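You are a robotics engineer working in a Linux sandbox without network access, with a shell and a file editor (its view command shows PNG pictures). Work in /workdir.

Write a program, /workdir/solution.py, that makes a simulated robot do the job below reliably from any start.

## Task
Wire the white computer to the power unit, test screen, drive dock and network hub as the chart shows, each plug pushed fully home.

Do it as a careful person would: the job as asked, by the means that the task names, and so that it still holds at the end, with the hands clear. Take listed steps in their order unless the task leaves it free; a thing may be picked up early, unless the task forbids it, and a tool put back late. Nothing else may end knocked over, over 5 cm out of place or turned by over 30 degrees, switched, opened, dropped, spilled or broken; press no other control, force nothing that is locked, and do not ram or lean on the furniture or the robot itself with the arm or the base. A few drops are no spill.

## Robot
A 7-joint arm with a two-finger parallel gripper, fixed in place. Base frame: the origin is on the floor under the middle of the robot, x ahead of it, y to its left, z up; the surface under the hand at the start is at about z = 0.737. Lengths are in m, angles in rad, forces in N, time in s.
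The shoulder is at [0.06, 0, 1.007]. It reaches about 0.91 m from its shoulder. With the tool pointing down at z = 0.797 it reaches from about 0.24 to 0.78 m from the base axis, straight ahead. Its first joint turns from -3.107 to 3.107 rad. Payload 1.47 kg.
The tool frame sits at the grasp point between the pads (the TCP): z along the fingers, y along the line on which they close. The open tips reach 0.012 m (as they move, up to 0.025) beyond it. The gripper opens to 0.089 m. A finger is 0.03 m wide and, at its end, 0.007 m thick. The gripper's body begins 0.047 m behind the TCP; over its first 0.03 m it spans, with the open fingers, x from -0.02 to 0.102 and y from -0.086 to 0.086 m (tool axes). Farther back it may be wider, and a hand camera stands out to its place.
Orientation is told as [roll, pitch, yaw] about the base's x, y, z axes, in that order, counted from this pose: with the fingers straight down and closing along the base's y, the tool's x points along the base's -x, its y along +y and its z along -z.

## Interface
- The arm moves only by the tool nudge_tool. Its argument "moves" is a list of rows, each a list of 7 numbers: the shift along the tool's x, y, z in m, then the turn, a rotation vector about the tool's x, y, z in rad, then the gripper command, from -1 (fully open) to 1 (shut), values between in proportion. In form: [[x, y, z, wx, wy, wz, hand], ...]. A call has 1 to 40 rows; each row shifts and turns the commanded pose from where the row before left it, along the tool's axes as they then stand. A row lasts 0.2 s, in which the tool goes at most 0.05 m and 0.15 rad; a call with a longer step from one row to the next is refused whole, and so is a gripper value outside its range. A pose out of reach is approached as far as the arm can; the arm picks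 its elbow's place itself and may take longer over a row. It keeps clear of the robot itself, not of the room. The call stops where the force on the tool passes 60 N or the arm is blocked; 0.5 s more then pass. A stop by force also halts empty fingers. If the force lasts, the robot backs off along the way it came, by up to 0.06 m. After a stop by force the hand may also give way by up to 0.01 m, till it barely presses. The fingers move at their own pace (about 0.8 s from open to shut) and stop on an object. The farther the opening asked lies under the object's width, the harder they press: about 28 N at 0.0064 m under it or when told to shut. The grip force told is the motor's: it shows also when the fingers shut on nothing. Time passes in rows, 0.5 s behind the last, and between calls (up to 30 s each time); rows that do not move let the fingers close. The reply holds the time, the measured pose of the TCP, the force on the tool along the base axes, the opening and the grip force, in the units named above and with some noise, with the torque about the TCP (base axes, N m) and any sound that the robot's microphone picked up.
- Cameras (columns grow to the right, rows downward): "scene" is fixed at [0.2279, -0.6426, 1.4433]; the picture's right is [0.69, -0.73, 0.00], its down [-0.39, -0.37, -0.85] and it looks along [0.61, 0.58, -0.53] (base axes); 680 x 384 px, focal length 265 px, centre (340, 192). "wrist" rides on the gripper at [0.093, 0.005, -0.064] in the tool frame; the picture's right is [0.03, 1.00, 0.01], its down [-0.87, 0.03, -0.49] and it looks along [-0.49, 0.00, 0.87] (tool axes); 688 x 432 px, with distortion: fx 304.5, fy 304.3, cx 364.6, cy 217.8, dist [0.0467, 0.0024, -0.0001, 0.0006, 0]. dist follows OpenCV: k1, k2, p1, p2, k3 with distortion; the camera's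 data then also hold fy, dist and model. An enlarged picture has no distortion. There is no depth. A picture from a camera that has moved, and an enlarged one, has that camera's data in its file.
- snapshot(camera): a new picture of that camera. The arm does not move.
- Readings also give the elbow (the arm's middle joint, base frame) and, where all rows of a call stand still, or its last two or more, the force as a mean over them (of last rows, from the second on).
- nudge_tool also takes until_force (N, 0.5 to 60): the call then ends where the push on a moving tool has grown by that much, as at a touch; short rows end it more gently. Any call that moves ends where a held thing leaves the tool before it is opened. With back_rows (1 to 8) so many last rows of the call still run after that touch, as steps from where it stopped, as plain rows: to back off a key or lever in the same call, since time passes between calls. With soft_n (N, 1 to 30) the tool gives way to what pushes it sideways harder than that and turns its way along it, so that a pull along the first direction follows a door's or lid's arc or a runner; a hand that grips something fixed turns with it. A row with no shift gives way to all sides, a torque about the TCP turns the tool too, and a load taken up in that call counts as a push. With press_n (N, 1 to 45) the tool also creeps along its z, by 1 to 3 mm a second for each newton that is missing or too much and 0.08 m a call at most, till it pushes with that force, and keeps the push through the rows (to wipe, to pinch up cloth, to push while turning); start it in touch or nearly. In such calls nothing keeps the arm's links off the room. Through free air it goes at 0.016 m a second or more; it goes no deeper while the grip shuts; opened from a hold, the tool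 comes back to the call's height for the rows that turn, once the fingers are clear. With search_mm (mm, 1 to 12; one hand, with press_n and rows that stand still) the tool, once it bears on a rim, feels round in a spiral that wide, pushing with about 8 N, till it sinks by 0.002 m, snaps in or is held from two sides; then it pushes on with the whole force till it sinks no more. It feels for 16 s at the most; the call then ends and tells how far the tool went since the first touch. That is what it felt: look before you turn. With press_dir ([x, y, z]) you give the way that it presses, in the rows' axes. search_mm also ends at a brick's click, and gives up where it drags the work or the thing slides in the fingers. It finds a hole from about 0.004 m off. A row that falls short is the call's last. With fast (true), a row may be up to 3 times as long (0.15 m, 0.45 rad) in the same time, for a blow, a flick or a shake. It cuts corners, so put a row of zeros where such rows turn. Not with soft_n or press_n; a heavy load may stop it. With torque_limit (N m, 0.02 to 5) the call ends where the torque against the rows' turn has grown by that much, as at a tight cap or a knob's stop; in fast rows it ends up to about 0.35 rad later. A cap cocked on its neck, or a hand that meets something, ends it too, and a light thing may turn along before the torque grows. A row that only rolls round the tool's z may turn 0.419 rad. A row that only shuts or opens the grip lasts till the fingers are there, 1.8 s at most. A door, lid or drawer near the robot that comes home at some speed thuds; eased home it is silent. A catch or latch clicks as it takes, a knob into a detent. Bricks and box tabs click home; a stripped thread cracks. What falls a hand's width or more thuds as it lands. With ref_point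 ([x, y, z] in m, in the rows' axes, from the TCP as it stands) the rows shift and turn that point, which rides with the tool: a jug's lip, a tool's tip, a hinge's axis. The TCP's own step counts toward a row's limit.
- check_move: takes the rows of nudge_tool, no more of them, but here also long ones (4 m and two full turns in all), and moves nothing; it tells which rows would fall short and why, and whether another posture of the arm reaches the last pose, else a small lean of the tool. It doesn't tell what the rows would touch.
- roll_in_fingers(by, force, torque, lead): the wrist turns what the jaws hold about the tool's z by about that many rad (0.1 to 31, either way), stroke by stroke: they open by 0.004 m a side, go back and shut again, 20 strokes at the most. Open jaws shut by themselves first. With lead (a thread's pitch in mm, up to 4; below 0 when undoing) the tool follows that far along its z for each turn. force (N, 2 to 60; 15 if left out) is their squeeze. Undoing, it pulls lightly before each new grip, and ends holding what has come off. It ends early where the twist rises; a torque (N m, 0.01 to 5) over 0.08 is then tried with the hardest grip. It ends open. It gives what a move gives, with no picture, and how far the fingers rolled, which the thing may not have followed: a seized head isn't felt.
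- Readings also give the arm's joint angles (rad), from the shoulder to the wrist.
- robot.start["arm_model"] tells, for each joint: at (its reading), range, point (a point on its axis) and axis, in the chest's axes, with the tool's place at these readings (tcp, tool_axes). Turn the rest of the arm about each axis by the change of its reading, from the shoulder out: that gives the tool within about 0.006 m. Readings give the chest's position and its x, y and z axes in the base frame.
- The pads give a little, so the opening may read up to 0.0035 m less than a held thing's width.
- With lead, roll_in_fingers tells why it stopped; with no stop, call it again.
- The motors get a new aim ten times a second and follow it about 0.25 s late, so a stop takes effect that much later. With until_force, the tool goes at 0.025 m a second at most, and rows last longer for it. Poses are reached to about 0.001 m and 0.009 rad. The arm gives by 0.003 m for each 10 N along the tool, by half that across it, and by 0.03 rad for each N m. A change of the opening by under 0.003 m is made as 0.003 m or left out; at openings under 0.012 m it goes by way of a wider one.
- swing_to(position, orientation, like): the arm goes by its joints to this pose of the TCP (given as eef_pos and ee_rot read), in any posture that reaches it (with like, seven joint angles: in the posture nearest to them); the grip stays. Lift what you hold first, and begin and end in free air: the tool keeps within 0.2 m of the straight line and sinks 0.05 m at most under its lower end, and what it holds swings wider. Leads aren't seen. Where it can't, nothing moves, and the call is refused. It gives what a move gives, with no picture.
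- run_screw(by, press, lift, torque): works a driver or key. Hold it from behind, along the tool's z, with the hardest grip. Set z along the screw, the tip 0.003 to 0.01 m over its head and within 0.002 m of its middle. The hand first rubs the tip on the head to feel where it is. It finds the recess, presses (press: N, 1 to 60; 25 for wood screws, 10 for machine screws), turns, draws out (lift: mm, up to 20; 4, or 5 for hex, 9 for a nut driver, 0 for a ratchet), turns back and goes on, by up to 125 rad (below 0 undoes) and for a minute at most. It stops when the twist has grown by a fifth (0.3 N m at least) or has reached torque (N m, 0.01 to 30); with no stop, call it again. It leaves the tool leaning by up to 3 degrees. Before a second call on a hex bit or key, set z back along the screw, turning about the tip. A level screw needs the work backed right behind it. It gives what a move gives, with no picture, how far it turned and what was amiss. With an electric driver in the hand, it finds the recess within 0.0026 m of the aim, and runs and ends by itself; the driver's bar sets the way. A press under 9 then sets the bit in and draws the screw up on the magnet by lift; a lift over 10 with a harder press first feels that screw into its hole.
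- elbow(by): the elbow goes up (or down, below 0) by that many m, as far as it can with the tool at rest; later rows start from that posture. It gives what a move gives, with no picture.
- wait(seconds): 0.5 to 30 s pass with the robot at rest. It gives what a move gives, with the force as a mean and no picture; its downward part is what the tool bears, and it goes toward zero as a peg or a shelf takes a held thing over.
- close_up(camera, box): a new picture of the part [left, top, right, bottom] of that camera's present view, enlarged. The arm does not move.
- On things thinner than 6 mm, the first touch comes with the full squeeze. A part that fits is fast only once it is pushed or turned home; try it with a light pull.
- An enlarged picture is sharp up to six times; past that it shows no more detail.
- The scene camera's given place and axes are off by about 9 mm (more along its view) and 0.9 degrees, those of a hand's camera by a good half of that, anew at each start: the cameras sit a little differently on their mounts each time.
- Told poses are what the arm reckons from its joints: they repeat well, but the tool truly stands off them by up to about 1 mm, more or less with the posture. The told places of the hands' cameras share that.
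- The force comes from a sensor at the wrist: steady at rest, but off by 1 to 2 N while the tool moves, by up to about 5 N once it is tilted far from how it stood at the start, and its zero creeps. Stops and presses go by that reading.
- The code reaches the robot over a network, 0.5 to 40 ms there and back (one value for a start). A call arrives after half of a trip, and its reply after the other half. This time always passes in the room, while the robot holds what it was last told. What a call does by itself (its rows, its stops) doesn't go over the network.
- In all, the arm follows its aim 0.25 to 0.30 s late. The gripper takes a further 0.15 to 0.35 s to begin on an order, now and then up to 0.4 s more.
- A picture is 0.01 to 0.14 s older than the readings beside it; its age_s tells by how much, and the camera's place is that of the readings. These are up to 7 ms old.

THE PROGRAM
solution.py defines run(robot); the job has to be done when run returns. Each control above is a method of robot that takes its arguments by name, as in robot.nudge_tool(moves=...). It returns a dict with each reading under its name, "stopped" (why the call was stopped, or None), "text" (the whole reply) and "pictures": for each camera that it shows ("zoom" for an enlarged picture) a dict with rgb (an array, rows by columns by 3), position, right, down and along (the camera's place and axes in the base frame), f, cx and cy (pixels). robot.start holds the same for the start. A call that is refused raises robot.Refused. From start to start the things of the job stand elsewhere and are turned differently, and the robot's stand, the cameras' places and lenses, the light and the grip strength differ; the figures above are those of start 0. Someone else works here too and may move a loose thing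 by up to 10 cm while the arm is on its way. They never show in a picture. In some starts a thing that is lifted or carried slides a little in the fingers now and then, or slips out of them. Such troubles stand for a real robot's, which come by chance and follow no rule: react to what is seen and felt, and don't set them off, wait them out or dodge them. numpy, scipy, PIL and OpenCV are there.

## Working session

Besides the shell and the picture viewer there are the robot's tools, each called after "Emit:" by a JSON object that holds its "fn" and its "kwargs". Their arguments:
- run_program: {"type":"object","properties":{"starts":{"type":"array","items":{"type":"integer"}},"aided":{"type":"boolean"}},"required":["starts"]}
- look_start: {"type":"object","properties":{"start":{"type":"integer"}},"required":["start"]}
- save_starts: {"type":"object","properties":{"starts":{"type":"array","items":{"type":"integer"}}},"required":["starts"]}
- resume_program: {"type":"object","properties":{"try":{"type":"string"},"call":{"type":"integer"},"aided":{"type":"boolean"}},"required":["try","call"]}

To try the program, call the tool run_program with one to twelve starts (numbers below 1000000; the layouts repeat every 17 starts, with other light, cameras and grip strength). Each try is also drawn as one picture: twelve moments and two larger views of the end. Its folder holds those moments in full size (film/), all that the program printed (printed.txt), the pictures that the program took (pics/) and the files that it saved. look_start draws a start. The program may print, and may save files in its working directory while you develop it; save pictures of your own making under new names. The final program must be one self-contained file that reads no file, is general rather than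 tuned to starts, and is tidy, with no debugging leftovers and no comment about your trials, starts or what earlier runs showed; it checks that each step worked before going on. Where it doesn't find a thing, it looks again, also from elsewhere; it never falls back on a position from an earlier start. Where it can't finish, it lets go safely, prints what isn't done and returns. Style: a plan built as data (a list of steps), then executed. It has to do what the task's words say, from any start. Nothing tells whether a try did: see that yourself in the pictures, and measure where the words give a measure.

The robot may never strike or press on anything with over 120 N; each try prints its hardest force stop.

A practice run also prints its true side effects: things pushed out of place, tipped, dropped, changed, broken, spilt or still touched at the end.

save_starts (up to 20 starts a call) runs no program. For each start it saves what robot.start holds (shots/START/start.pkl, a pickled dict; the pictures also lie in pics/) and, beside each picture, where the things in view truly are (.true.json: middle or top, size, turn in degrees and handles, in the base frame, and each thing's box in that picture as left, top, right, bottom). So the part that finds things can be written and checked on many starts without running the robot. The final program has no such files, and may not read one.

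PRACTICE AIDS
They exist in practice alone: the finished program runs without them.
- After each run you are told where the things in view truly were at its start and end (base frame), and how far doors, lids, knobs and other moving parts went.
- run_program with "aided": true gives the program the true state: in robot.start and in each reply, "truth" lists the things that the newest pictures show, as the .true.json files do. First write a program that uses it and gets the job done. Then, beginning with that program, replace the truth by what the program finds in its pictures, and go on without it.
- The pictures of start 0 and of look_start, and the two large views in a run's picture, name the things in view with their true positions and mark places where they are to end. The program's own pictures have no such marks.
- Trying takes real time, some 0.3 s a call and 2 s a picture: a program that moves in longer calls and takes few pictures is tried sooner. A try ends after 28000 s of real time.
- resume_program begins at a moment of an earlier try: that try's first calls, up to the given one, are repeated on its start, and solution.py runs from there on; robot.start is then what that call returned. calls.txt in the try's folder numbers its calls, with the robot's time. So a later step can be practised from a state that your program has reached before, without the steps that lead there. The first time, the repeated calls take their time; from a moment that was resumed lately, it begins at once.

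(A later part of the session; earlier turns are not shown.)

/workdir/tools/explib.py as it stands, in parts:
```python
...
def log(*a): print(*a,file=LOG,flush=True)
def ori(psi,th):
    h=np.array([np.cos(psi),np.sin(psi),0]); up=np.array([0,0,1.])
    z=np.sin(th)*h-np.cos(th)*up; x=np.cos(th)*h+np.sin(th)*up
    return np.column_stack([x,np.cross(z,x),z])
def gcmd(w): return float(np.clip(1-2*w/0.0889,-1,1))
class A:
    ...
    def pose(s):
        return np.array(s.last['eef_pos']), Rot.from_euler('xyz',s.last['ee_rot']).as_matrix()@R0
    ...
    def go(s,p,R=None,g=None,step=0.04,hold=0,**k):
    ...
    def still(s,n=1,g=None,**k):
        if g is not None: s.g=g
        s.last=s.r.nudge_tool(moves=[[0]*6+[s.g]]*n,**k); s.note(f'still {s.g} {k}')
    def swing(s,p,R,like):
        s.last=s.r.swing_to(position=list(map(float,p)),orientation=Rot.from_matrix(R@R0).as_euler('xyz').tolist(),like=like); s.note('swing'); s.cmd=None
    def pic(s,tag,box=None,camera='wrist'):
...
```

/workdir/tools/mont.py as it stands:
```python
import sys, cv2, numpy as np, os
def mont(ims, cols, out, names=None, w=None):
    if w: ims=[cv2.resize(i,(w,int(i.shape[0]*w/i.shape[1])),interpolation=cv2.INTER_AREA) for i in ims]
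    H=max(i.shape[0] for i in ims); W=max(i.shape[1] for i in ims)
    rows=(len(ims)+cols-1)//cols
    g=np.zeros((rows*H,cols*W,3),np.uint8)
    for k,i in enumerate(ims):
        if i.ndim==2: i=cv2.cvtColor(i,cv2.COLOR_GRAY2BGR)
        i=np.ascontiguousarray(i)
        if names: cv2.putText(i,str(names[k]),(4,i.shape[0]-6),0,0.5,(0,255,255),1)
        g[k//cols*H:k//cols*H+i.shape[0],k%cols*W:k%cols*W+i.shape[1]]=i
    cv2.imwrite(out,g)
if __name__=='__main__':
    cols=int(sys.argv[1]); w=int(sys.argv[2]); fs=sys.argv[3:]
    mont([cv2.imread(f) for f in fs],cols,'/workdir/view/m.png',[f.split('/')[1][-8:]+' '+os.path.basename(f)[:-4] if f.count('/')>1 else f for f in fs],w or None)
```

Emit:
{"fn": "run_program", "kwargs": {"starts": [0], "aided": true}}

```text
start 0: the program ran to its end; ended at 101 s after 67 calls; force stops 0; side effects: none; picture: runs/010_start0/film.png
truly, at the start (base frame, m): black lead middle [0.476, 0.214, 0.74]; black plug middle [0.589, 0.364, 0.743], turned -45.0 degrees; black plug middle [0.443, 0.024, 0.743], turned -175.0 degrees; yellow lead middle [0.597, 0.097, 0.74]; yellow plug middle [0.649, 0.278, 0.744], turned -32.0 degrees; yellow plug middle [0.569, -0.096, 0.743], turned 165.0 degrees; white lead middle [0.621, 0.245, 0.74]; white plug middle [0.61, 0.409, 0.742], turned 4.0 degrees; white plug middle [0.634, 0.081, 0.742], turned -175.0 degrees; blue lead middle [0.577, 0.085, 0.74]; blue plug middle [0.562, 0.239, 0.742], turned 23.0 degrees; blue plug middle [0.511, -0.046, 0.742], turned 127.0 degrees
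truly, at the end (base frame, m): black lead middle [0.472, 0.214, 0.74]; black plug middle [0.589, 0.364, 0.743], turned -45.0 degrees; black plug middle [0.434, 0.026, 0.743], turned -170.0 degrees; yellow lead middle [0.595, 0.101, 0.742]; yellow plug middle [0.642, 0.284, 0.744], turned -31.0 degrees; yellow plug middle [0.569, -0.092, 0.743], turned 165.0 degrees; white lead middle [0.58, 0.368, 0.745]; white plug middle [0.571, 0.53, 0.742], turned -4.0 degrees; white plug middle [0.619, 0.209, 0.742], turned -161.0 degrees; blue lead middle [0.553, 0.096, 0.744]; blue plug middle [0.612, -0.036, 0.746], turned -67.0 degrees; blue plug middle [0.45, 0.111, 0.745], turned -57.0 degrees
```

```bash
cd /workdir; D=$(ls -d runs/* | tail -1); grep -v "^go\|^swing" $D/log.txt | sed "s/ q \[[^]]*\]//" | cut -c1-900; grep until_force $D/log.txt; python3 tools/mont.py 3 500 $D/v*.png
```

```text
unwind 2.2 [0.4682, 0.2561, 1.1114] [0.0, -0.002, -2.583] F [-0.3, -0.3, 0.5] T [0.04, -0.06, -0.01] w 0.0889 0.1 {}
{'stopped': None, 'text': 'every row is in reach', 'every row is in reach': '', 'truth': [{'name': 'black lead', 'centre': [0.476, 0.214, 0.74], 'corners': [[0.572, 0.348, 0.743], [0.572, 0.348, 0.743], [0.441, 0.047, 0.743], [0.441, 0.047, 0.743]], 'top_z': 0.743}, {'name': 'black plug', 'centre': [0.589, 0.364, 0.743], 'size': [0.012, 0.012, 0.05], 'yaw': -45.0, 'tilt': 90, 'foot_top_z': [0.737, 0.749]}, {'name': 'black plug', 'centre': [0.443, 0.024, 0.743], 'size': [0.012, 0.012, 0.05], 'yaw': -175.0, 'tilt': 90, 'foot_top_z': [0.737, 0.749]}, {'name': 'yellow lead', 'centre': [0.597, 0.097, 0.74], 'corners': [[0.575, -0.072, 0.743], [0.636, 0.257, 0.744], [0.636, 0.257, 0.744], [0.575, -0.072, 0.743]], 'top_z': 0.744}, {'name': 'yellow plug', 'centre': [0.649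, 0.278, 0.744], 'size': [0.015, 0.013, 0.053], 'yaw': -32.0, 'tilt': 89, 'foot_top_z': [0.737, 0.751]}, {'name': 'yellow plug
{'stopped': None, 'text': 'would fall short: row 2, 3 (row 2: the arm is stretched; short by 0.34 m and 0.0 rad; another posture of the arm reaches the last pose)', 'would fall short': 'row 2, 3 (row 2: the arm is stretched; short by 0.34 m and 0.0 rad; another posture of the arm reaches the last pose)', 'truth': [{'name': 'black lead', 'centre': [0.476, 0.214, 0.74], 'corners': [[0.572, 0.348, 0.743], [0.572, 0.348, 0.743], [0.441, 0.047, 0.743], [0.441, 0.047, 0.743]], 'top_z': 0.743}, {'name': 'black plug', 'centre': [0.589, 0.364, 0.743], 'size': [0.012, 0.012, 0.05], 'yaw': -45.0, 'tilt': 90, 'foot_top_z': [0.737, 0.749]}, {'name': 'black plug', 'centre': [0.443, 0.024, 0.743], 'size': [0.012, 0.012, 0.05], 'yaw': -175.0, 'tilt': 90, 'foot_top_z': [0.737, 0.749]}, {'name': 'yellow lead', 'centre': [0.597, 0.097, 0.74], 'corners': [[0.575, -0.072, 0.743], [0.636, 0.257, 0.744], [0.63
{'stopped': None, 'text': "would fall short: row 1, 2 (row 1: the arm would meet the robot's body; short by 0.0 m and 0.244 rad; another posture of the arm reaches the last pose)", 'would fall short': "row 1, 2 (row 1: the arm would meet the robot's body; short by 0.0 m and 0.244 rad; another posture of the arm reaches the last pose)", 'truth': [{'name': 'black lead', 'centre': [0.476, 0.214, 0.74], 'corners': [[0.572, 0.348, 0.743], [0.572, 0.348, 0.743], [0.441, 0.047, 0.743], [0.441, 0.047, 0.743]], 'top_z': 0.743}, {'name': 'black plug', 'centre': [0.589, 0.364, 0.743], 'size': [0.012, 0.012, 0.05], 'yaw': -45.0, 'tilt': 90, 'foot_top_z': [0.737, 0.749]}, {'name': 'black plug', 'centre': [0.443, 0.024, 0.743], 'size': [0.012, 0.012, 0.05], 'yaw': -175.0, 'tilt':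 90, 'foot_top_z': [0.737, 0.749]}, {'name': 'yellow lead', 'centre': [0.597, 0.097, 0.74], 'corners': [[0.575, -0.072, 0.74
still 1 {} 14.2 [0.6079, 0.315, 0.7663] [-0.002, 0.304, 1.468] F [-0.6, 0.1, 0.0] T [-0.05, -0.1, 0.02] w 0.0029 28.2 {'mean force': [-0.53, 0.02, -0.18]}
still 0.595050618672666 {} 22.9 [0.5592, 0.4366, 0.7695] [-0.002, 0.302, 1.466] F [-0.3, 0.1, -1.0] T [-0.1, -0.05, 0.01] w 0.018 0.0 {'mean force': [-0.24, -0.02, -0.74]}
take {'name': 'blue plug', 'centre': [0.511, -0.046, 0.742], 'size': [0.017, 0.01, 0.049], 'yaw': 127.0, 'tilt': 90, 'foot_top_z': [0.737, 0.747]} [ 0.529 -0.032  0.742]
still 1 {} 37.2 [0.523, -0.0369, 0.7683] [-0.002, 0.707, 0.651] F [-0.6, -0.1, -0.6] T [-0.11, -0.04, 0.04] w 0.0173 27.7 {'mean force': [-0.41, -0.08, -0.63]}
still 0.10011248593925759 {} 58.4 [0.4882, 0.1446, 0.7977] [-0.005, 1.004, 1.372] F [-0.8, 0.7, -1.4] T [-0.32, -0.03, 0.11] w 0.04 0.0 {'mean force': [-0.79, 0.61, -1.25]}
[{'name': 'blue lead', 'centre': [0.479, 0.166, 0.743], 'corners': [[0.489, 0.066, 0.746], [0.488, 0.222, 0.74], [0.461, 0.226, 0.744], [0.489, 0.066, 0.746]], 'top_z': 0.748}, {'name': 'blue plug', 'centre': [0.484, 0.044, 0.746], 'size': [0.017, 0.01, 0.049], 'yaw': -42.0, 'tilt': 89, 'foot_top_z': [0.737, 0.755]}, {'name': 'blue plug', 'centre': [0.45, 0.122, 0.746], 'size': [0.017, 0.01, 0.049], 'yaw': 9.0, 'tilt': 90, 'foot_top_z': [0.737, 0.754]}]
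take {'name': 'blue plug', 'centre': [0.484, 0.044, 0.746], 'size': [0.017, 0.01, 0.049], 'yaw': -42.0, 'tilt': 89, 'foot_top_z': [0.737, 0.755]} [0.489 0.066 0.746]
still 1 {} 72.0 [0.4943, 0.0566, 0.7675] [0.007, 0.694, 0.841] F [0.3, -0.2, 1.0] T [-0.14, 0.0, 0.04] w 0.0101 27.8 {'mean force': [-0.06, -0.32, 0.18]}
   [-0.8  0.7 -1.6] [-6.2 -0.1  0.5] None
   [-0.7  0.7 -2.4] [-12.2  -1.    2.6] None
   [-0.8  0.6 -2.7] [-17.6  -2.3   4.1] None
   [-0.9  0.6 -3.7] [-23.1  -3.    5.7] None
   [-0.8  0.7 -4.1] [-28.   -3.5   7. ] None
   [-0.5  0.9 -5.5] [-32.8  -4.6   8.3] None
   [-0.2  1.7 -7.4] [-34.8  -4.1   7.3] None
   [ 0.1  2.6 -8.4] [-40.1  -4.6   7.4] None
   [ 0.1  2.9 -9.7] [-44.8  -5.4   9.3] None
   [  1.2   4.1 -12.6] [-43.   -3.9   7.4] None
   [  1.1   4.9 -14. ] [-43.5  -3.7   7.9] None
still 0.41507311586051754 {} 96.8 [0.6093, -0.0202, 0.7845] [-0.005, 0.702, 2.939] F [-0.2, 0.5, -0.6] T [-0.06, -0.06, -0.03] w 0.0259 0.0 {'mean force': [-0.23, 0.45, -0.8]}
go [0.5583 0.4387 0.7808] {'until_force': 8} 20.9 [0.5599, 0.4367, 0.7802] [-0.002, 0.304, 1.466] F [-0.1, -0.1, -0.3] T [-0.04, -0.02, 0.01] w 0.0029 27.7 q [0.648, 1.302, 0.524, 0.548, -0.674, 1.62, 2.604] {}
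```

View /workdir/view/m.png

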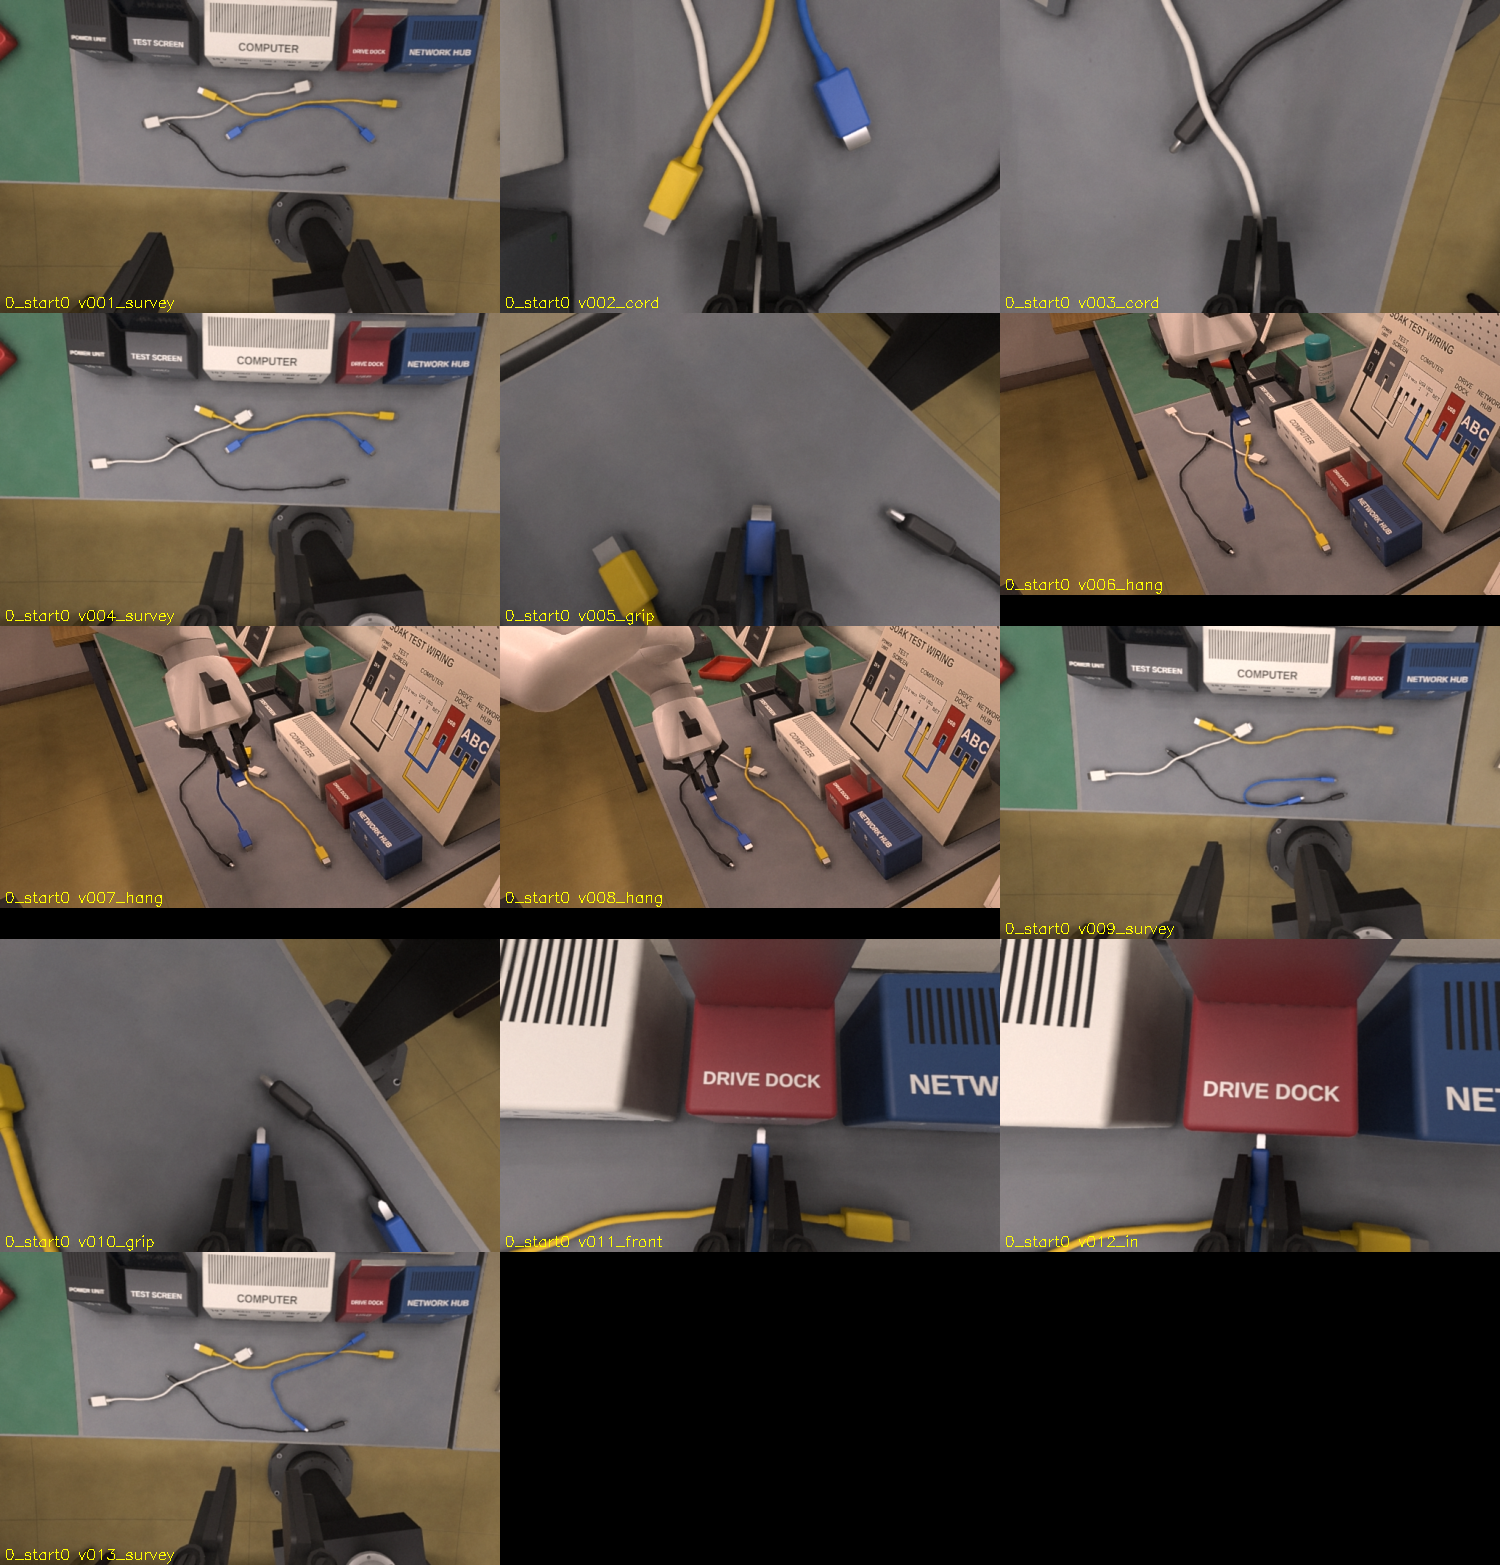

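```bash
cd /workdir; grep "^{'stopped" runs/010_start0/log.txt | awk '{print $NF}'; grep "^swing" runs/010_start0/log.txt | cut -c1-250; grep -c "out of reach" runs/010_start0/log.txt
```

```text
0.05779767036437988
0.2423381805419922
0.3184349536895752
swing 7.5 [0.4866, 0.1847, 1.1372] [-0.004, 0.398, 2.946] F [-0.4, -0.1, -1.0] T [0.01, -0.11, 0.01] w 0.0889 0.1 q [-0.201, -0.36, 0.592, 1.969, -0.019, 1.138, 0.593] {}
swing 28.4 [0.4864, 0.1843, 1.1373] [-0.003, 0.402, 2.938] F [0.0, 0.4, -0.8] T [-0.05, -0.04, -0.02] w 0.018 0.1 q [-0.206, -0.363, 0.597, 1.97, -0.019, 1.138, 0.602] {}
swing 63.4 [0.4867, 0.1852, 1.1374] [0.005, 0.401, 2.948] F [-0.2, 0.5, -0.6] T [-0.07, -0.07, -0.02] w 0.04 0.1 q [-0.182, -0.354, 0.581, 1.967, -0.037, 1.14, 0.609] {}
swing 101.2 [0.4859, 0.185, 1.1377] [0.002, 0.398, 2.943] F [-0.1, 0.3, -0.5] T [-0.05, -0.05, -0.02] w 0.0259 0.1 q [-0.237, -0.368, 0.621, 1.965, -0.007, 1.145, 0.59] {}
1
```

```bash
cd /workdir
grep -n " 72.0 s\| 7[0-4].[0-9] s" runs/010_start0/calls.txt; grep "out of reach" runs/010_start0/log.txt | cut -c1-700
cat tools/explib.py > solution.py; cat >> solution.py <<'E'
SIGN=1
def run(robot):
    a=A(robot); a.g=1; up=np.array([0,0,1.]); th=0.7
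    O=np.array([0.68247,0.14553,0.7375]); psi=-0.1975; H=np.array([np.cos(psi),np.sin(psi),0]); L=np.cross(up,H); zt=0.7375
    W=lambda h,l,z:O+h*H+l*L+z*up
    def survey():
        a.go(a.pose()[0]*[1,1,0]+0.9*up)
        a.go(W(-0.2,0,0.4),ori(psi,0.4)); a.swing(W(-0.2,0,0.4),ori(psi,0.4),[0.4,0,0,1.5,0,1.2,0]); return a.pic('survey')
    def take(t):
        ps=np.radians(t['yaw']+90); h=np.array([np.cos(ps),np.sin(ps),0]); c=np.array(t['centre']); c[2]=zt+0.005
        ends=np.array([x for x in r['truth'] if x['name']=='blue lead'][0]['corners']); e=ends[np.argmin(np.linalg.norm(ends-c,axis=1))]
        if (c-e)@h<0: ps+=np.pi; h=-h
        log('take',t,e,ps)
        R=ori(ps,th); C=c+h*(0.015-0.003-0.03*np.cos(th)); C[2]=zt+0.001
        G=C-R@[-0.015,0,0.025]
        a.go(G+0.08*up,ori(ps,0.2),g=gcmd(0.031))
        a.go(G+0.015*up,R,hold=2); a.go(G,R,step=0.004,hold=2); a.still(g=1); a.pic('grip')
        P,Rg=a.pose(); tipT=Rg.T@(c+h*0.024-P); tipT[1]=0
        a.go(P+0.05*up,step=0.01)
        return tipT
    a.go(a.pose()[0]+0.06*up)
    ps=psi-1.2; h=np.array([np.cos(ps),np.sin(ps),0]); R=Rot.from_rotvec(h*SIGN*0.95).as_matrix()@ori(ps,th); off=R@[0,0,0.02]
    a.go(W(-0.135,-0.25,0.08)-off,R); a.go(W(-0.135,-0.25,0.012)-off,R,step=0.005,until_force=4); a.pic('low')
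    a.go(a.pose()[0]+0.008*up); a.still(g=gcmd(0.024)); a.pic('open'); a.go(a.pose()[0]-0.04*R[:,2],step=0.01)
    r=survey(); log([t for t in r['truth'] if 'blue' in t['name']])
    tipT=take(min([t for t in r['truth'] if t['name']=='blue plug'],key=lambda t:t['centre'][1]))
    S=W(0,-0.182,0.0357); R=ori(psi,th)
    a.go(S-0.04*H-R@tipT,R,step=0.02,hold=2); a.go(S-0.004*H-R@tipT,R,step=0.01,hold=2); a.pic('front')
    for k in range(1,9):
        a.go(S+0.003*k*H-R@tipT,R,step=0.002,hold=2); P,Rg=a.pose(); M=np.array([H,L,up]); F=M@a.last['mean force']
        log('  ',(M@(P+Rg@tipT-S)*1000).round(1),F.round(1),a.last.get('heard'))
        if F[0]<-28: break
    a.go(P,R); a.still(g=gcmd(0.026)); survey()
E
```

```text
43:43 70.6 s nudge_tool
44:44 72.0 s nudge_tool
45:45 72.0 s snapshot
46:46 73.8 s nudge_tool
go [0.5592 0.4366 0.9   ] {} 24.5 [0.5577, 0.4348, 0.8449] [-0.002, 0.302, 1.475] F [-0.4, 0.1, -0.4] T [-0.07, -0.07, 0.02] w 0.018 0.1 q [0.703, 1.265, 0.456, 0.407, -0.607, 1.758, 2.534] {'out of reach, approached as far as the arm can': 'row 3 (row 3: the arm is stretched; short by 0.022 m and 0.0 rad)'}
```

```bash
cd /workdir && ls && cat solution.py && ls runs
```

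```text
pics
runs
shots
solution.py
start0
tools
view
import numpy as np, cv2, pickle, time, json
from scipy.spatial.transform import Rotation as Rot
np.set_printoptions(precision=4,suppress=True,linewidth=200)
R0=np.diag([-1,1,-1.])
LOG=open('log.txt','w')
def log(*a): print(*a,file=LOG,flush=True)
def ori(psi,th):
    h=np.array([np.cos(psi),np.sin(psi),0]); up=np.array([0,0,1.])
    z=np.sin(th)*h-np.cos(th)*up; x=np.cos(th)*h+np.sin(th)*up
    return np.column_stack([x,np.cross(z,x),z])
def gcmd(w): return float(np.clip(1-2*w/0.0889,-1,1))
class A:
    def __init__(s,robot):
        s.r=robot; s.last=robot.start; s.g=-1; s.n=0; s.cmd=None
    def pose(s):
        return np.array(s.last['eef_pos']), Rot.from_euler('xyz',s.last['ee_rot']).as_matrix()@R0
    def note(s,tag):
        l=s.last
        extra={k:v for k,v in l.items() if k not in ('text','pictures','truth','time_s','eef_pos','ee_rot','contact_force','wrist_torque','grip_width','grasp_force','joint angles','elbow','chest position','chest axes',"joints allow a turn about the tool's z of") and v is not None}
        log(tag,l['time_s'],l['eef_pos'],l['ee_rot'],'F',l['contact_force'],'T',l['wrist_torque'],'w',l['grip_width'],l['grasp_force'],'q',l['joint angles'],extra)
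    def go(s,p,R=None,g=None,step=0.04,hold=0,**k):
        if g is not None: s.g=g
        p0,Rc=s.cmd or s.pose()
        if R is None: R=Rc
        rv=Rot.from_matrix(Rc.T@R).as_rotvec()
        d=np.array(p)-p0
        n=int(max(1,np.ceil(np.linalg.norm(d)/step),np.ceil(np.linalg.norm(rv)/0.14)))
        rows=[]
        for i in range(n):
            rows.append([*(Rc.T@d/n),*(rv/n),s.g]); Rc=Rc@Rot.from_rotvec(rv/n).as_matrix()
        rows+=[[0]*6+[s.g]]*hold
        s.last=s.r.nudge_tool(moves=np.array(rows).tolist(),**k)
        s.note(f'go {np.array(p)} {k}'); s.cmd=None if s.last['stopped'] else (np.array(p),R)
    def still(s,n=1,g=None,**k):
        if g is not None: s.g=g
        s.last=s.r.nudge_tool(moves=[[0]*6+[s.g]]*n,**k); s.note(f'still {s.g} {k}')
    def swing(s,p,R,like):
        s.last=s.r.swing_to(position=list(map(float,p)),orientation=Rot.from_matrix(R@R0).as_euler('xyz').tolist(),like=like); s.note('swing'); s.cmd=None
    def pic(s,tag,box=None,camera='wrist'):
        r=s.r.snapshot(camera=camera) if box is None else s.r.close_up(camera=camera,box=[int(b) for b in box])
        p=dict(list(r['pictures'].values())[0])
        s.n+=1
        cv2.imwrite(f'v{s.n:03d}_{tag}.png',p['rgb'][:,:,::-1])
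        d={k:v for k,v in p.items() if k!='rgb'}
        d['tool']=s.pose(); d['truth']=r.get('truth'); d['keys']=list(r); d['w']=s.last['grip_width']
        pickle.dump(d,open(f'v{s.n:03d}_{tag}.pkl','wb'))
        return r
    def mount(s):
        st=s.r.start; p=st['pictures']['wrist'] if 'wrist' in st.get('pictures',{}) else s.r.snapshot(camera='wrist')['pictures']['wrist']
        P,R=s.pose()
        s.ct=R.T@(p['position']-P); s.cR=R.T@np.column_stack([p['right'],p['down'],p['along']]); s.K=(p['f'],p['cx'],p['cy'])
    def zoom(s,tag,X,k):
        P,R=s.pose(); c=s.cR.T@(R.T@(np.array(X)-P)-s.ct)
        u=s.K[1]+s.K[0]*c[0]/c[2]; v=s.K[2]+s.K[0]*c[1]/c[2]
        w,h=688/k,432/k
        l=np.clip(u-w/2,0,688-w); t=np.clip(v-h/2,0,432-h)
        return s.pic(tag,[l,t,l+w,t+h])
    def unwind(s):
        q=s.last['joint angles'][6]; n=int(abs(q)/0.4)+1
        s.last=s.r.nudge_tool(moves=[[0,0,0,0,0,-q/n,s.g]]*n); s.note('unwind'); s.cmd=None
class Kin:
    def __init__(s,st):
        m=st['arm_model']; c=np.array(st['chest position'])
        s.at=np.array(m['at']); s.lim=np.array(m['range']); s.pt=np.array(m['point'])+c; s.ax=np.array(m['axis']); s.ax/=np.linalg.norm(s.ax,axis=1)[:,None]
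        s.tcp=np.array(m['tcp'])+c; s.R=Rot.from_matrix(np.array(m['tool_axes']).T).as_matrix()
    def fk(s,q):
        Rs=Rot.from_rotvec(s.ax*(q-s.at)[:,None]).as_matrix(); R=np.eye(3); t=np.zeros(3); A=[];P=[]
        for i in range(7):
            A.append(R@s.ax[i]); P.append(R@s.pt[i]+t); R=R@Rs[i]; t=P[-1]-R@s.pt[i]
        p=R@s.tcp+t; A=np.array(A)
        return p,R@s.R,np.vstack([np.cross(A,p-np.array(P)).T,A.T])
    def ik(s,p,R,q,w=np.array([1,1,0.02,1,1,1,1])):
        q=np.array(q,float)
        for i in range(80):
            a,B,J=s.fk(q); e=np.r_[p-a,Rot.from_matrix(R@B.T).as_rotvec()]
            if abs(e).max()<1e-4: return q
            d=w*(J.T@np.linalg.solve((J*w)@J.T+1e-4*np.eye(6),e)); q=np.clip(q+d*min(1,0.3/abs(d).max()),s.lim[:,0]+.1,s.lim[:,1]-.1)
    def nominal(s,p,R):
        z=R[:,2]; az=np.arctan2(p[1]-0.25*z[1],p[0]-0.06-0.25*z[0]); side=np.sign(np.cos(az)*z[1]-np.sin(az)*z[0])
        return s.ik(p,R,[az,0.4,0,1.9,side*1.2,0.8,-side*1.5])
SIGN=1
def run(robot):
    a=A(robot); a.g=1; up=np.array([0,0,1.]); th=0.7
    O=np.array([0.68247,0.14553,0.7375]); psi=-0.1975; H=np.array([np.cos(psi),np.sin(psi),0]); L=np.cross(up,H); zt=0.7375
    W=lambda h,l,z:O+h*H+l*L+z*up
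    def survey():
        a.go(a.pose()[0]*[1,1,0]+0.9*up)
        a.go(W(-0.2,0,0.4),ori(psi,0.4)); a.swing(W(-0.2,0,0.4),ori(psi,0.4),[0.4,0,0,1.5,0,1.2,0]); return a.pic('survey')
    def take(t):
        ps=np.radians(t['yaw']+90); h=np.array([np.cos(ps),np.sin(ps),0]); c=np.array(t['centre']); c[2]=zt+0.005
        ends=np.array([x for x in r['truth'] if x['name']=='blue lead'][0]['corners']); e=ends[np.argmin(np.linalg.norm(ends-c,axis=1))]
        if (c-e)@h<0: ps+=np.pi; h=-h
        log('take',t,e,ps)
        R=ori(ps,th); C=c+h*(0.015-0.003-0.03*np.cos(th)); C[2]=zt+0.001
        G=C-R@[-0.015,0,0.025]
        a.go(G+0.08*up,ori(ps,0.2),g=gcmd(0.031))
        a.go(G+0.015*up,R,hold=2); a.go(G,R,step=0.004,hold=2); a.still(g=1); a.pic('grip')
        P,Rg=a.pose(); tipT=Rg.T@(c+h*0.024-P); tipT[1]=0
        a.go(P+0.05*up,step=0.01)
        return tipT
    a.go(a.pose()[0]+0.06*up)
    ps=psi-1.2; h=np.array([np.cos(ps),np.sin(ps),0]); R=Rot.from_rotvec(h*SIGN*0.95).as_matrix()@ori(ps,th); off=R@[0,0,0.02]
    a.go(W(-0.135,-0.25,0.08)-off,R); a.go(W(-0.135,-0.25,0.012)-off,R,step=0.005,until_force=4); a.pic('low')
    a.go(a.pose()[0]+0.008*up); a.still(g=gcmd(0.024)); a.pic('open'); a.go(a.pose()[0]-0.04*R[:,2],step=0.01)
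    r=survey(); log([t for t in r['truth'] if 'blue' in t['name']])
    tipT=take(min([t for t in r['truth'] if t['name']=='blue plug'],key=lambda t:t['centre'][1]))
    S=W(0,-0.182,0.0357); R=ori(psi,th)
    a.go(S-0.04*H-R@tipT,R,step=0.02,hold=2); a.go(S-0.004*H-R@tipT,R,step=0.01,hold=2); a.pic('front')
    for k in range(1,9):
        a.go(S+0.003*k*H-R@tipT,R,step=0.002,hold=2); P,Rg=a.pose(); M=np.array([H,L,up]); F=M@a.last['mean force']
        log('  ',(M@(P+Rg@tipT-S)*1000).round(1),F.round(1),a.last.get('heard'))
        if F[0]<-28: break
    a.go(P,R); a.still(g=gcmd(0.026)); survey()
002_start0
004_start1
004_start14
004_start16
004_start2
005_start0
006_start0
007_start0
007_start17
008_start0
009_start0
010_start0
```

```bash
cd /workdir && cat tools/cam.py tools/sock.py tools/mont.py && ls tools
```

```text
import os, json, pickle, cv2, numpy as np
from scipy.spatial.transform import Rotation as Rot
np.set_printoptions(precision=4,suppress=True,linewidth=200)
class V:
    def __init__(s,f,cal=np.zeros(6)):
        d=json.load(open(f[:-4]+'.json')) if os.path.exists(f[:-4]+'.json') else pickle.load(open(f[:-4]+'.pkl','rb')); s.d=d; s.im=cv2.imread(f[:-4]+'.png'); s.name=f[:-4].split('_',2)[-1]
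        s.R0=np.column_stack([d['right'],d['down'],d['along']]); u,_,vt=np.linalg.svd(s.R0); s.R0=u@vt; s.p0=np.array(d['position']); s.set(cal)
    def set(s,cal):
        s.R=s.R0@Rot.from_rotvec(cal[:3]).as_matrix(); s.p=s.p0+s.R0@cal[3:]
    def proj(s,X):
        c=(np.asarray(X)-s.p)@s.R; x=c[...,0]/c[...,2]; y=c[...,1]/c[...,2]; d=s.d
        if 'dist' in d:
            k1,k2,p1,p2,k3=d['dist']; r=x*x+y*y; g=1+k1*r+k2*r*r
            x,y=x*g+2*p1*x*y+p2*(r+2*x*x),y*g+p1*(r+2*y*y)+2*p2*x*y
        return np.stack([d['cx']+d['f']*x,d['cy']+d.get('fy',d['f'])*y],-1)
    def rect(s,O,a,b,wa,wb,res):
        A,B=np.meshgrid(np.arange(-round(wa/res),round(wa/res)+1)*res,np.arange(-round(wb/res),round(wb/res)+1)*res)
        m=s.proj(O+A[...,None]*a+B[...,None]*b).astype(np.float32)
        return cv2.remap(s.im,m[...,0],m[...,1],cv2.INTER_LINEAR)
from cam import *
from scipy.optimize import least_squares
up=np.array([0,0,1.])
SZ=dict(black=(0.0067,0.0067),white=(0.0152,0.0057),blue=(0.0132,0.0057),yellow=(0.0129,0.0092))
KIND=dict(pow='black',scr='white',c19='black',vid='white',usb1='blue',usb2='blue',net='yellow',dock='blue',hubA='yellow',hubB='yellow',hubC='yellow')
def templ(kind,res):
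    w,hh=SZ[kind]; m=0.0035
    A,B=np.meshgrid(*[np.arange(-round((d/2+m)/res),round((d/2+m)/res)+1)*res for d in (w,hh)])
    sd=np.hypot(A,B)-w/2 if kind=='black' else np.maximum(abs(A)-w/2,abs(B)-hh/2)
    hole=np.clip(0.5-sd/(3*res),0,1); rim=np.clip(0.5-(sd-0.00078)/(3*res),0,1)-hole
    return [(t-t.mean()).astype(np.float32) for t in (hole,rim)]
def find(v,X,l,kind,reach):
    res=0.0001
    g=v.rect(X,-l,-up,reach+0.012,reach*1.5+0.009,res).astype(np.float32)
    T=templ(kind,res); G=np.array([[(a*b).sum() for b in T] for a in T]); Gi=np.linalg.inv(G)
    ex=0; var=0; co=0; n=T[0].size; one=np.ones_like(T[0])
    for c in cv2.split(g):
        c=cv2.GaussianBlur(c-c.mean(),(0,0),1)
        r=np.stack([cv2.matchTemplate(c,t,cv2.TM_CCORR) for t in T],-1); k=r@Gi
        ex=ex+(k*r).sum(-1); co=co+k
        var=var+cv2.matchTemplate(c*c,one,cv2.TM_CCORR)-cv2.matchTemplate(c,one,cv2.TM_CCORR)**2/n+n*2
    sc=ex/var*(co[...,1]>co[...,0])
    j,i=np.unravel_index(np.argmax(sc[1:-1,1:-1]),sc[1:-1,1:-1].shape); j+=1; i+=1
    pk=lambda a,b,c:0.5*(a-c)/(a-2*b+c)
    di=i+pk(*sc[j,i-1:i+2])-sc.shape[1]//2; dj=j+pk(*sc[j-1:j+2,i])-sc.shape[0]//2
    return v.proj(X-l*di*res-up*dj*res),sc[j,i]
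def solve(files,psi,O,S):
    l=np.array([-np.sin(psi),np.cos(psi),0])
    vs=[V(f) for f in files]
    for v in vs: v.name=v.name.replace('_z','')
    vs=[v for v in vs if v.name in S]; names=list(S)
    x=np.r_[np.zeros(6),np.concatenate([O+S[n]*l for n in names])]
    for reach in (0.018,0.006,0.003):
        obs=[]
        for v in vs:
            v.set(x[:6]); k=names.index(v.name); uv,sc=find(v,x[6+3*k:9+3*k],l,KIND[v.name],reach)
            if sc>0.55: obs.append((v,k,uv,sc))
        def res(x):
            out=[]
            for v,k,uv,sc in obs:
                v.set(x[:6]); X=x[6+3*k:9+3*k]; out.append((v.proj(X)-uv)/v.d['f']*np.linalg.norm(X-v.p)*1000)
            return np.concatenate(out)
        x=least_squares(res,x,loss='soft_l1',f_scale=0.5,x_scale=0.001).x
        P=x[6:].reshape(-1,3); l=P[0]-P[-1]; l[2]=0; l/=np.linalg.norm(l)
        print(len(obs),len(vs),'rms',res(x).std(),abs(res(x)).max(),'score',np.min([o[3] for o in obs]),np.median([o[3] for o in obs]))
    h=np.cross(l,up); print('cal',x[:6].round(5).tolist(),'psi',np.arctan2(h[1],h[0]),'O',P[4])
    print((((P-P[4])@np.array([h,l,up]).T)*1000).round(2).T)
    y=np.r_[x[:6],P[4],np.arctan2(h[1],h[0]),np.delete((P-P[4])@l,4)]
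    def res2(y):
        l=np.array([-np.sin(y[9]),np.cos(y[9]),0]); u=np.insert(y[10:],4,0)
        return res(np.r_[y[:6],(y[6:9]+u[:,None]*l).ravel()])
    r=least_squares(res2,y,x_scale=0.001); y=r.x
    print('planar rms',res2(y).std(),y[:10].round(5).tolist(),(y[10:]*1000).round(2)); print(' sd',np.sqrt(np.diag(np.linalg.inv(r.jac.T@r.jac)))[:10]*0.3*1000)
import sys, cv2, numpy as np, os
def mont(ims, cols, out, names=None, w=None):
    if w: ims=[cv2.resize(i,(w,int(i.shape[0]*w/i.shape[1])),interpolation=cv2.INTER_AREA) for i in ims]
    H=max(i.shape[0] for i in ims); W=max(i.shape[1] for i in ims)
    rows=(len(ims)+cols-1)//cols
    g=np.zeros((rows*H,cols*W,3),np.uint8)
    for k,i in enumerate(ims):
        if i.ndim==2: i=cv2.cvtColor(i,cv2.COLOR_GRAY2BGR)
        i=np.ascontiguousarray(i)
        if names: cv2.putText(i,str(names[k]),(4,i.shape[0]-6),0,0.5,(0,255,255),1)
        g[k//cols*H:k//cols*H+i.shape[0],k%cols*W:k%cols*W+i.shape[1]]=i
    cv2.imwrite(out,g)
if __name__=='__main__':
    cols=int(sys.argv[1]); w=int(sys.argv[2]); fs=sys.argv[3:]
    mont([cv2.imread(f) for f in fs],cols,'/workdir/view/m.png',[f.split('/')[1][-8:]+' '+os.path.basename(f)[:-4] if f.count('/')>1 else f for f in fs],w or None)
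cam.py
explib.py
mont.py
sock.py
```

Emit:
{"fn": "resume_program", "kwargs": {"try": "010_start0", "call": 45, "aided": true}}

```text
start 0: the program ran to its end; ended at 124 s after 32 calls; force stops 0; side effects: none; picture: runs/011_start0/film.png
truly, at the start (base frame, m): black lead middle [0.476, 0.214, 0.74]; black plug middle [0.589, 0.364, 0.743], turned -45.0 degrees; black plug middle [0.443, 0.024, 0.743], turned -175.0 degrees; yellow lead middle [0.597, 0.097, 0.74]; yellow plug middle [0.649, 0.278, 0.744], turned -32.0 degrees; yellow plug middle [0.569, -0.096, 0.743], turned 165.0 degrees; white lead middle [0.621, 0.245, 0.74]; white plug middle [0.61, 0.409, 0.742], turned 4.0 degrees; white plug middle [0.634, 0.081, 0.742], turned -175.0 degrees; blue lead middle [0.577, 0.085, 0.74]; blue plug middle [0.562, 0.239, 0.742], turned 23.0 degrees; blue plug middle [0.511, -0.046, 0.742], turned 127.0 degrees
truly, at the end (base frame, m): black lead middle [0.474, 0.214, 0.74]; black plug middle [0.589, 0.364, 0.743], turned -45.0 degrees; black plug middle [0.441, 0.025, 0.743], turned -170.0 degrees; yellow lead middle [0.595, 0.101, 0.742]; yellow plug middle [0.642, 0.284, 0.744], turned -31.0 degrees; yellow plug middle [0.569, -0.092, 0.743], turned 165.0 degrees; white lead middle [0.58, 0.368, 0.745]; white plug middle [0.571, 0.53, 0.742], turned -4.0 degrees; white plug middle [0.619, 0.209, 0.742], turned -161.0 degrees; blue lead middle [0.568, 0.052, 0.744]; blue plug middle [0.596, -0.089, 0.746], turned -78.0 degrees; blue plug middle [0.464, 0.105, 0.745], turned -90.0 degrees
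```

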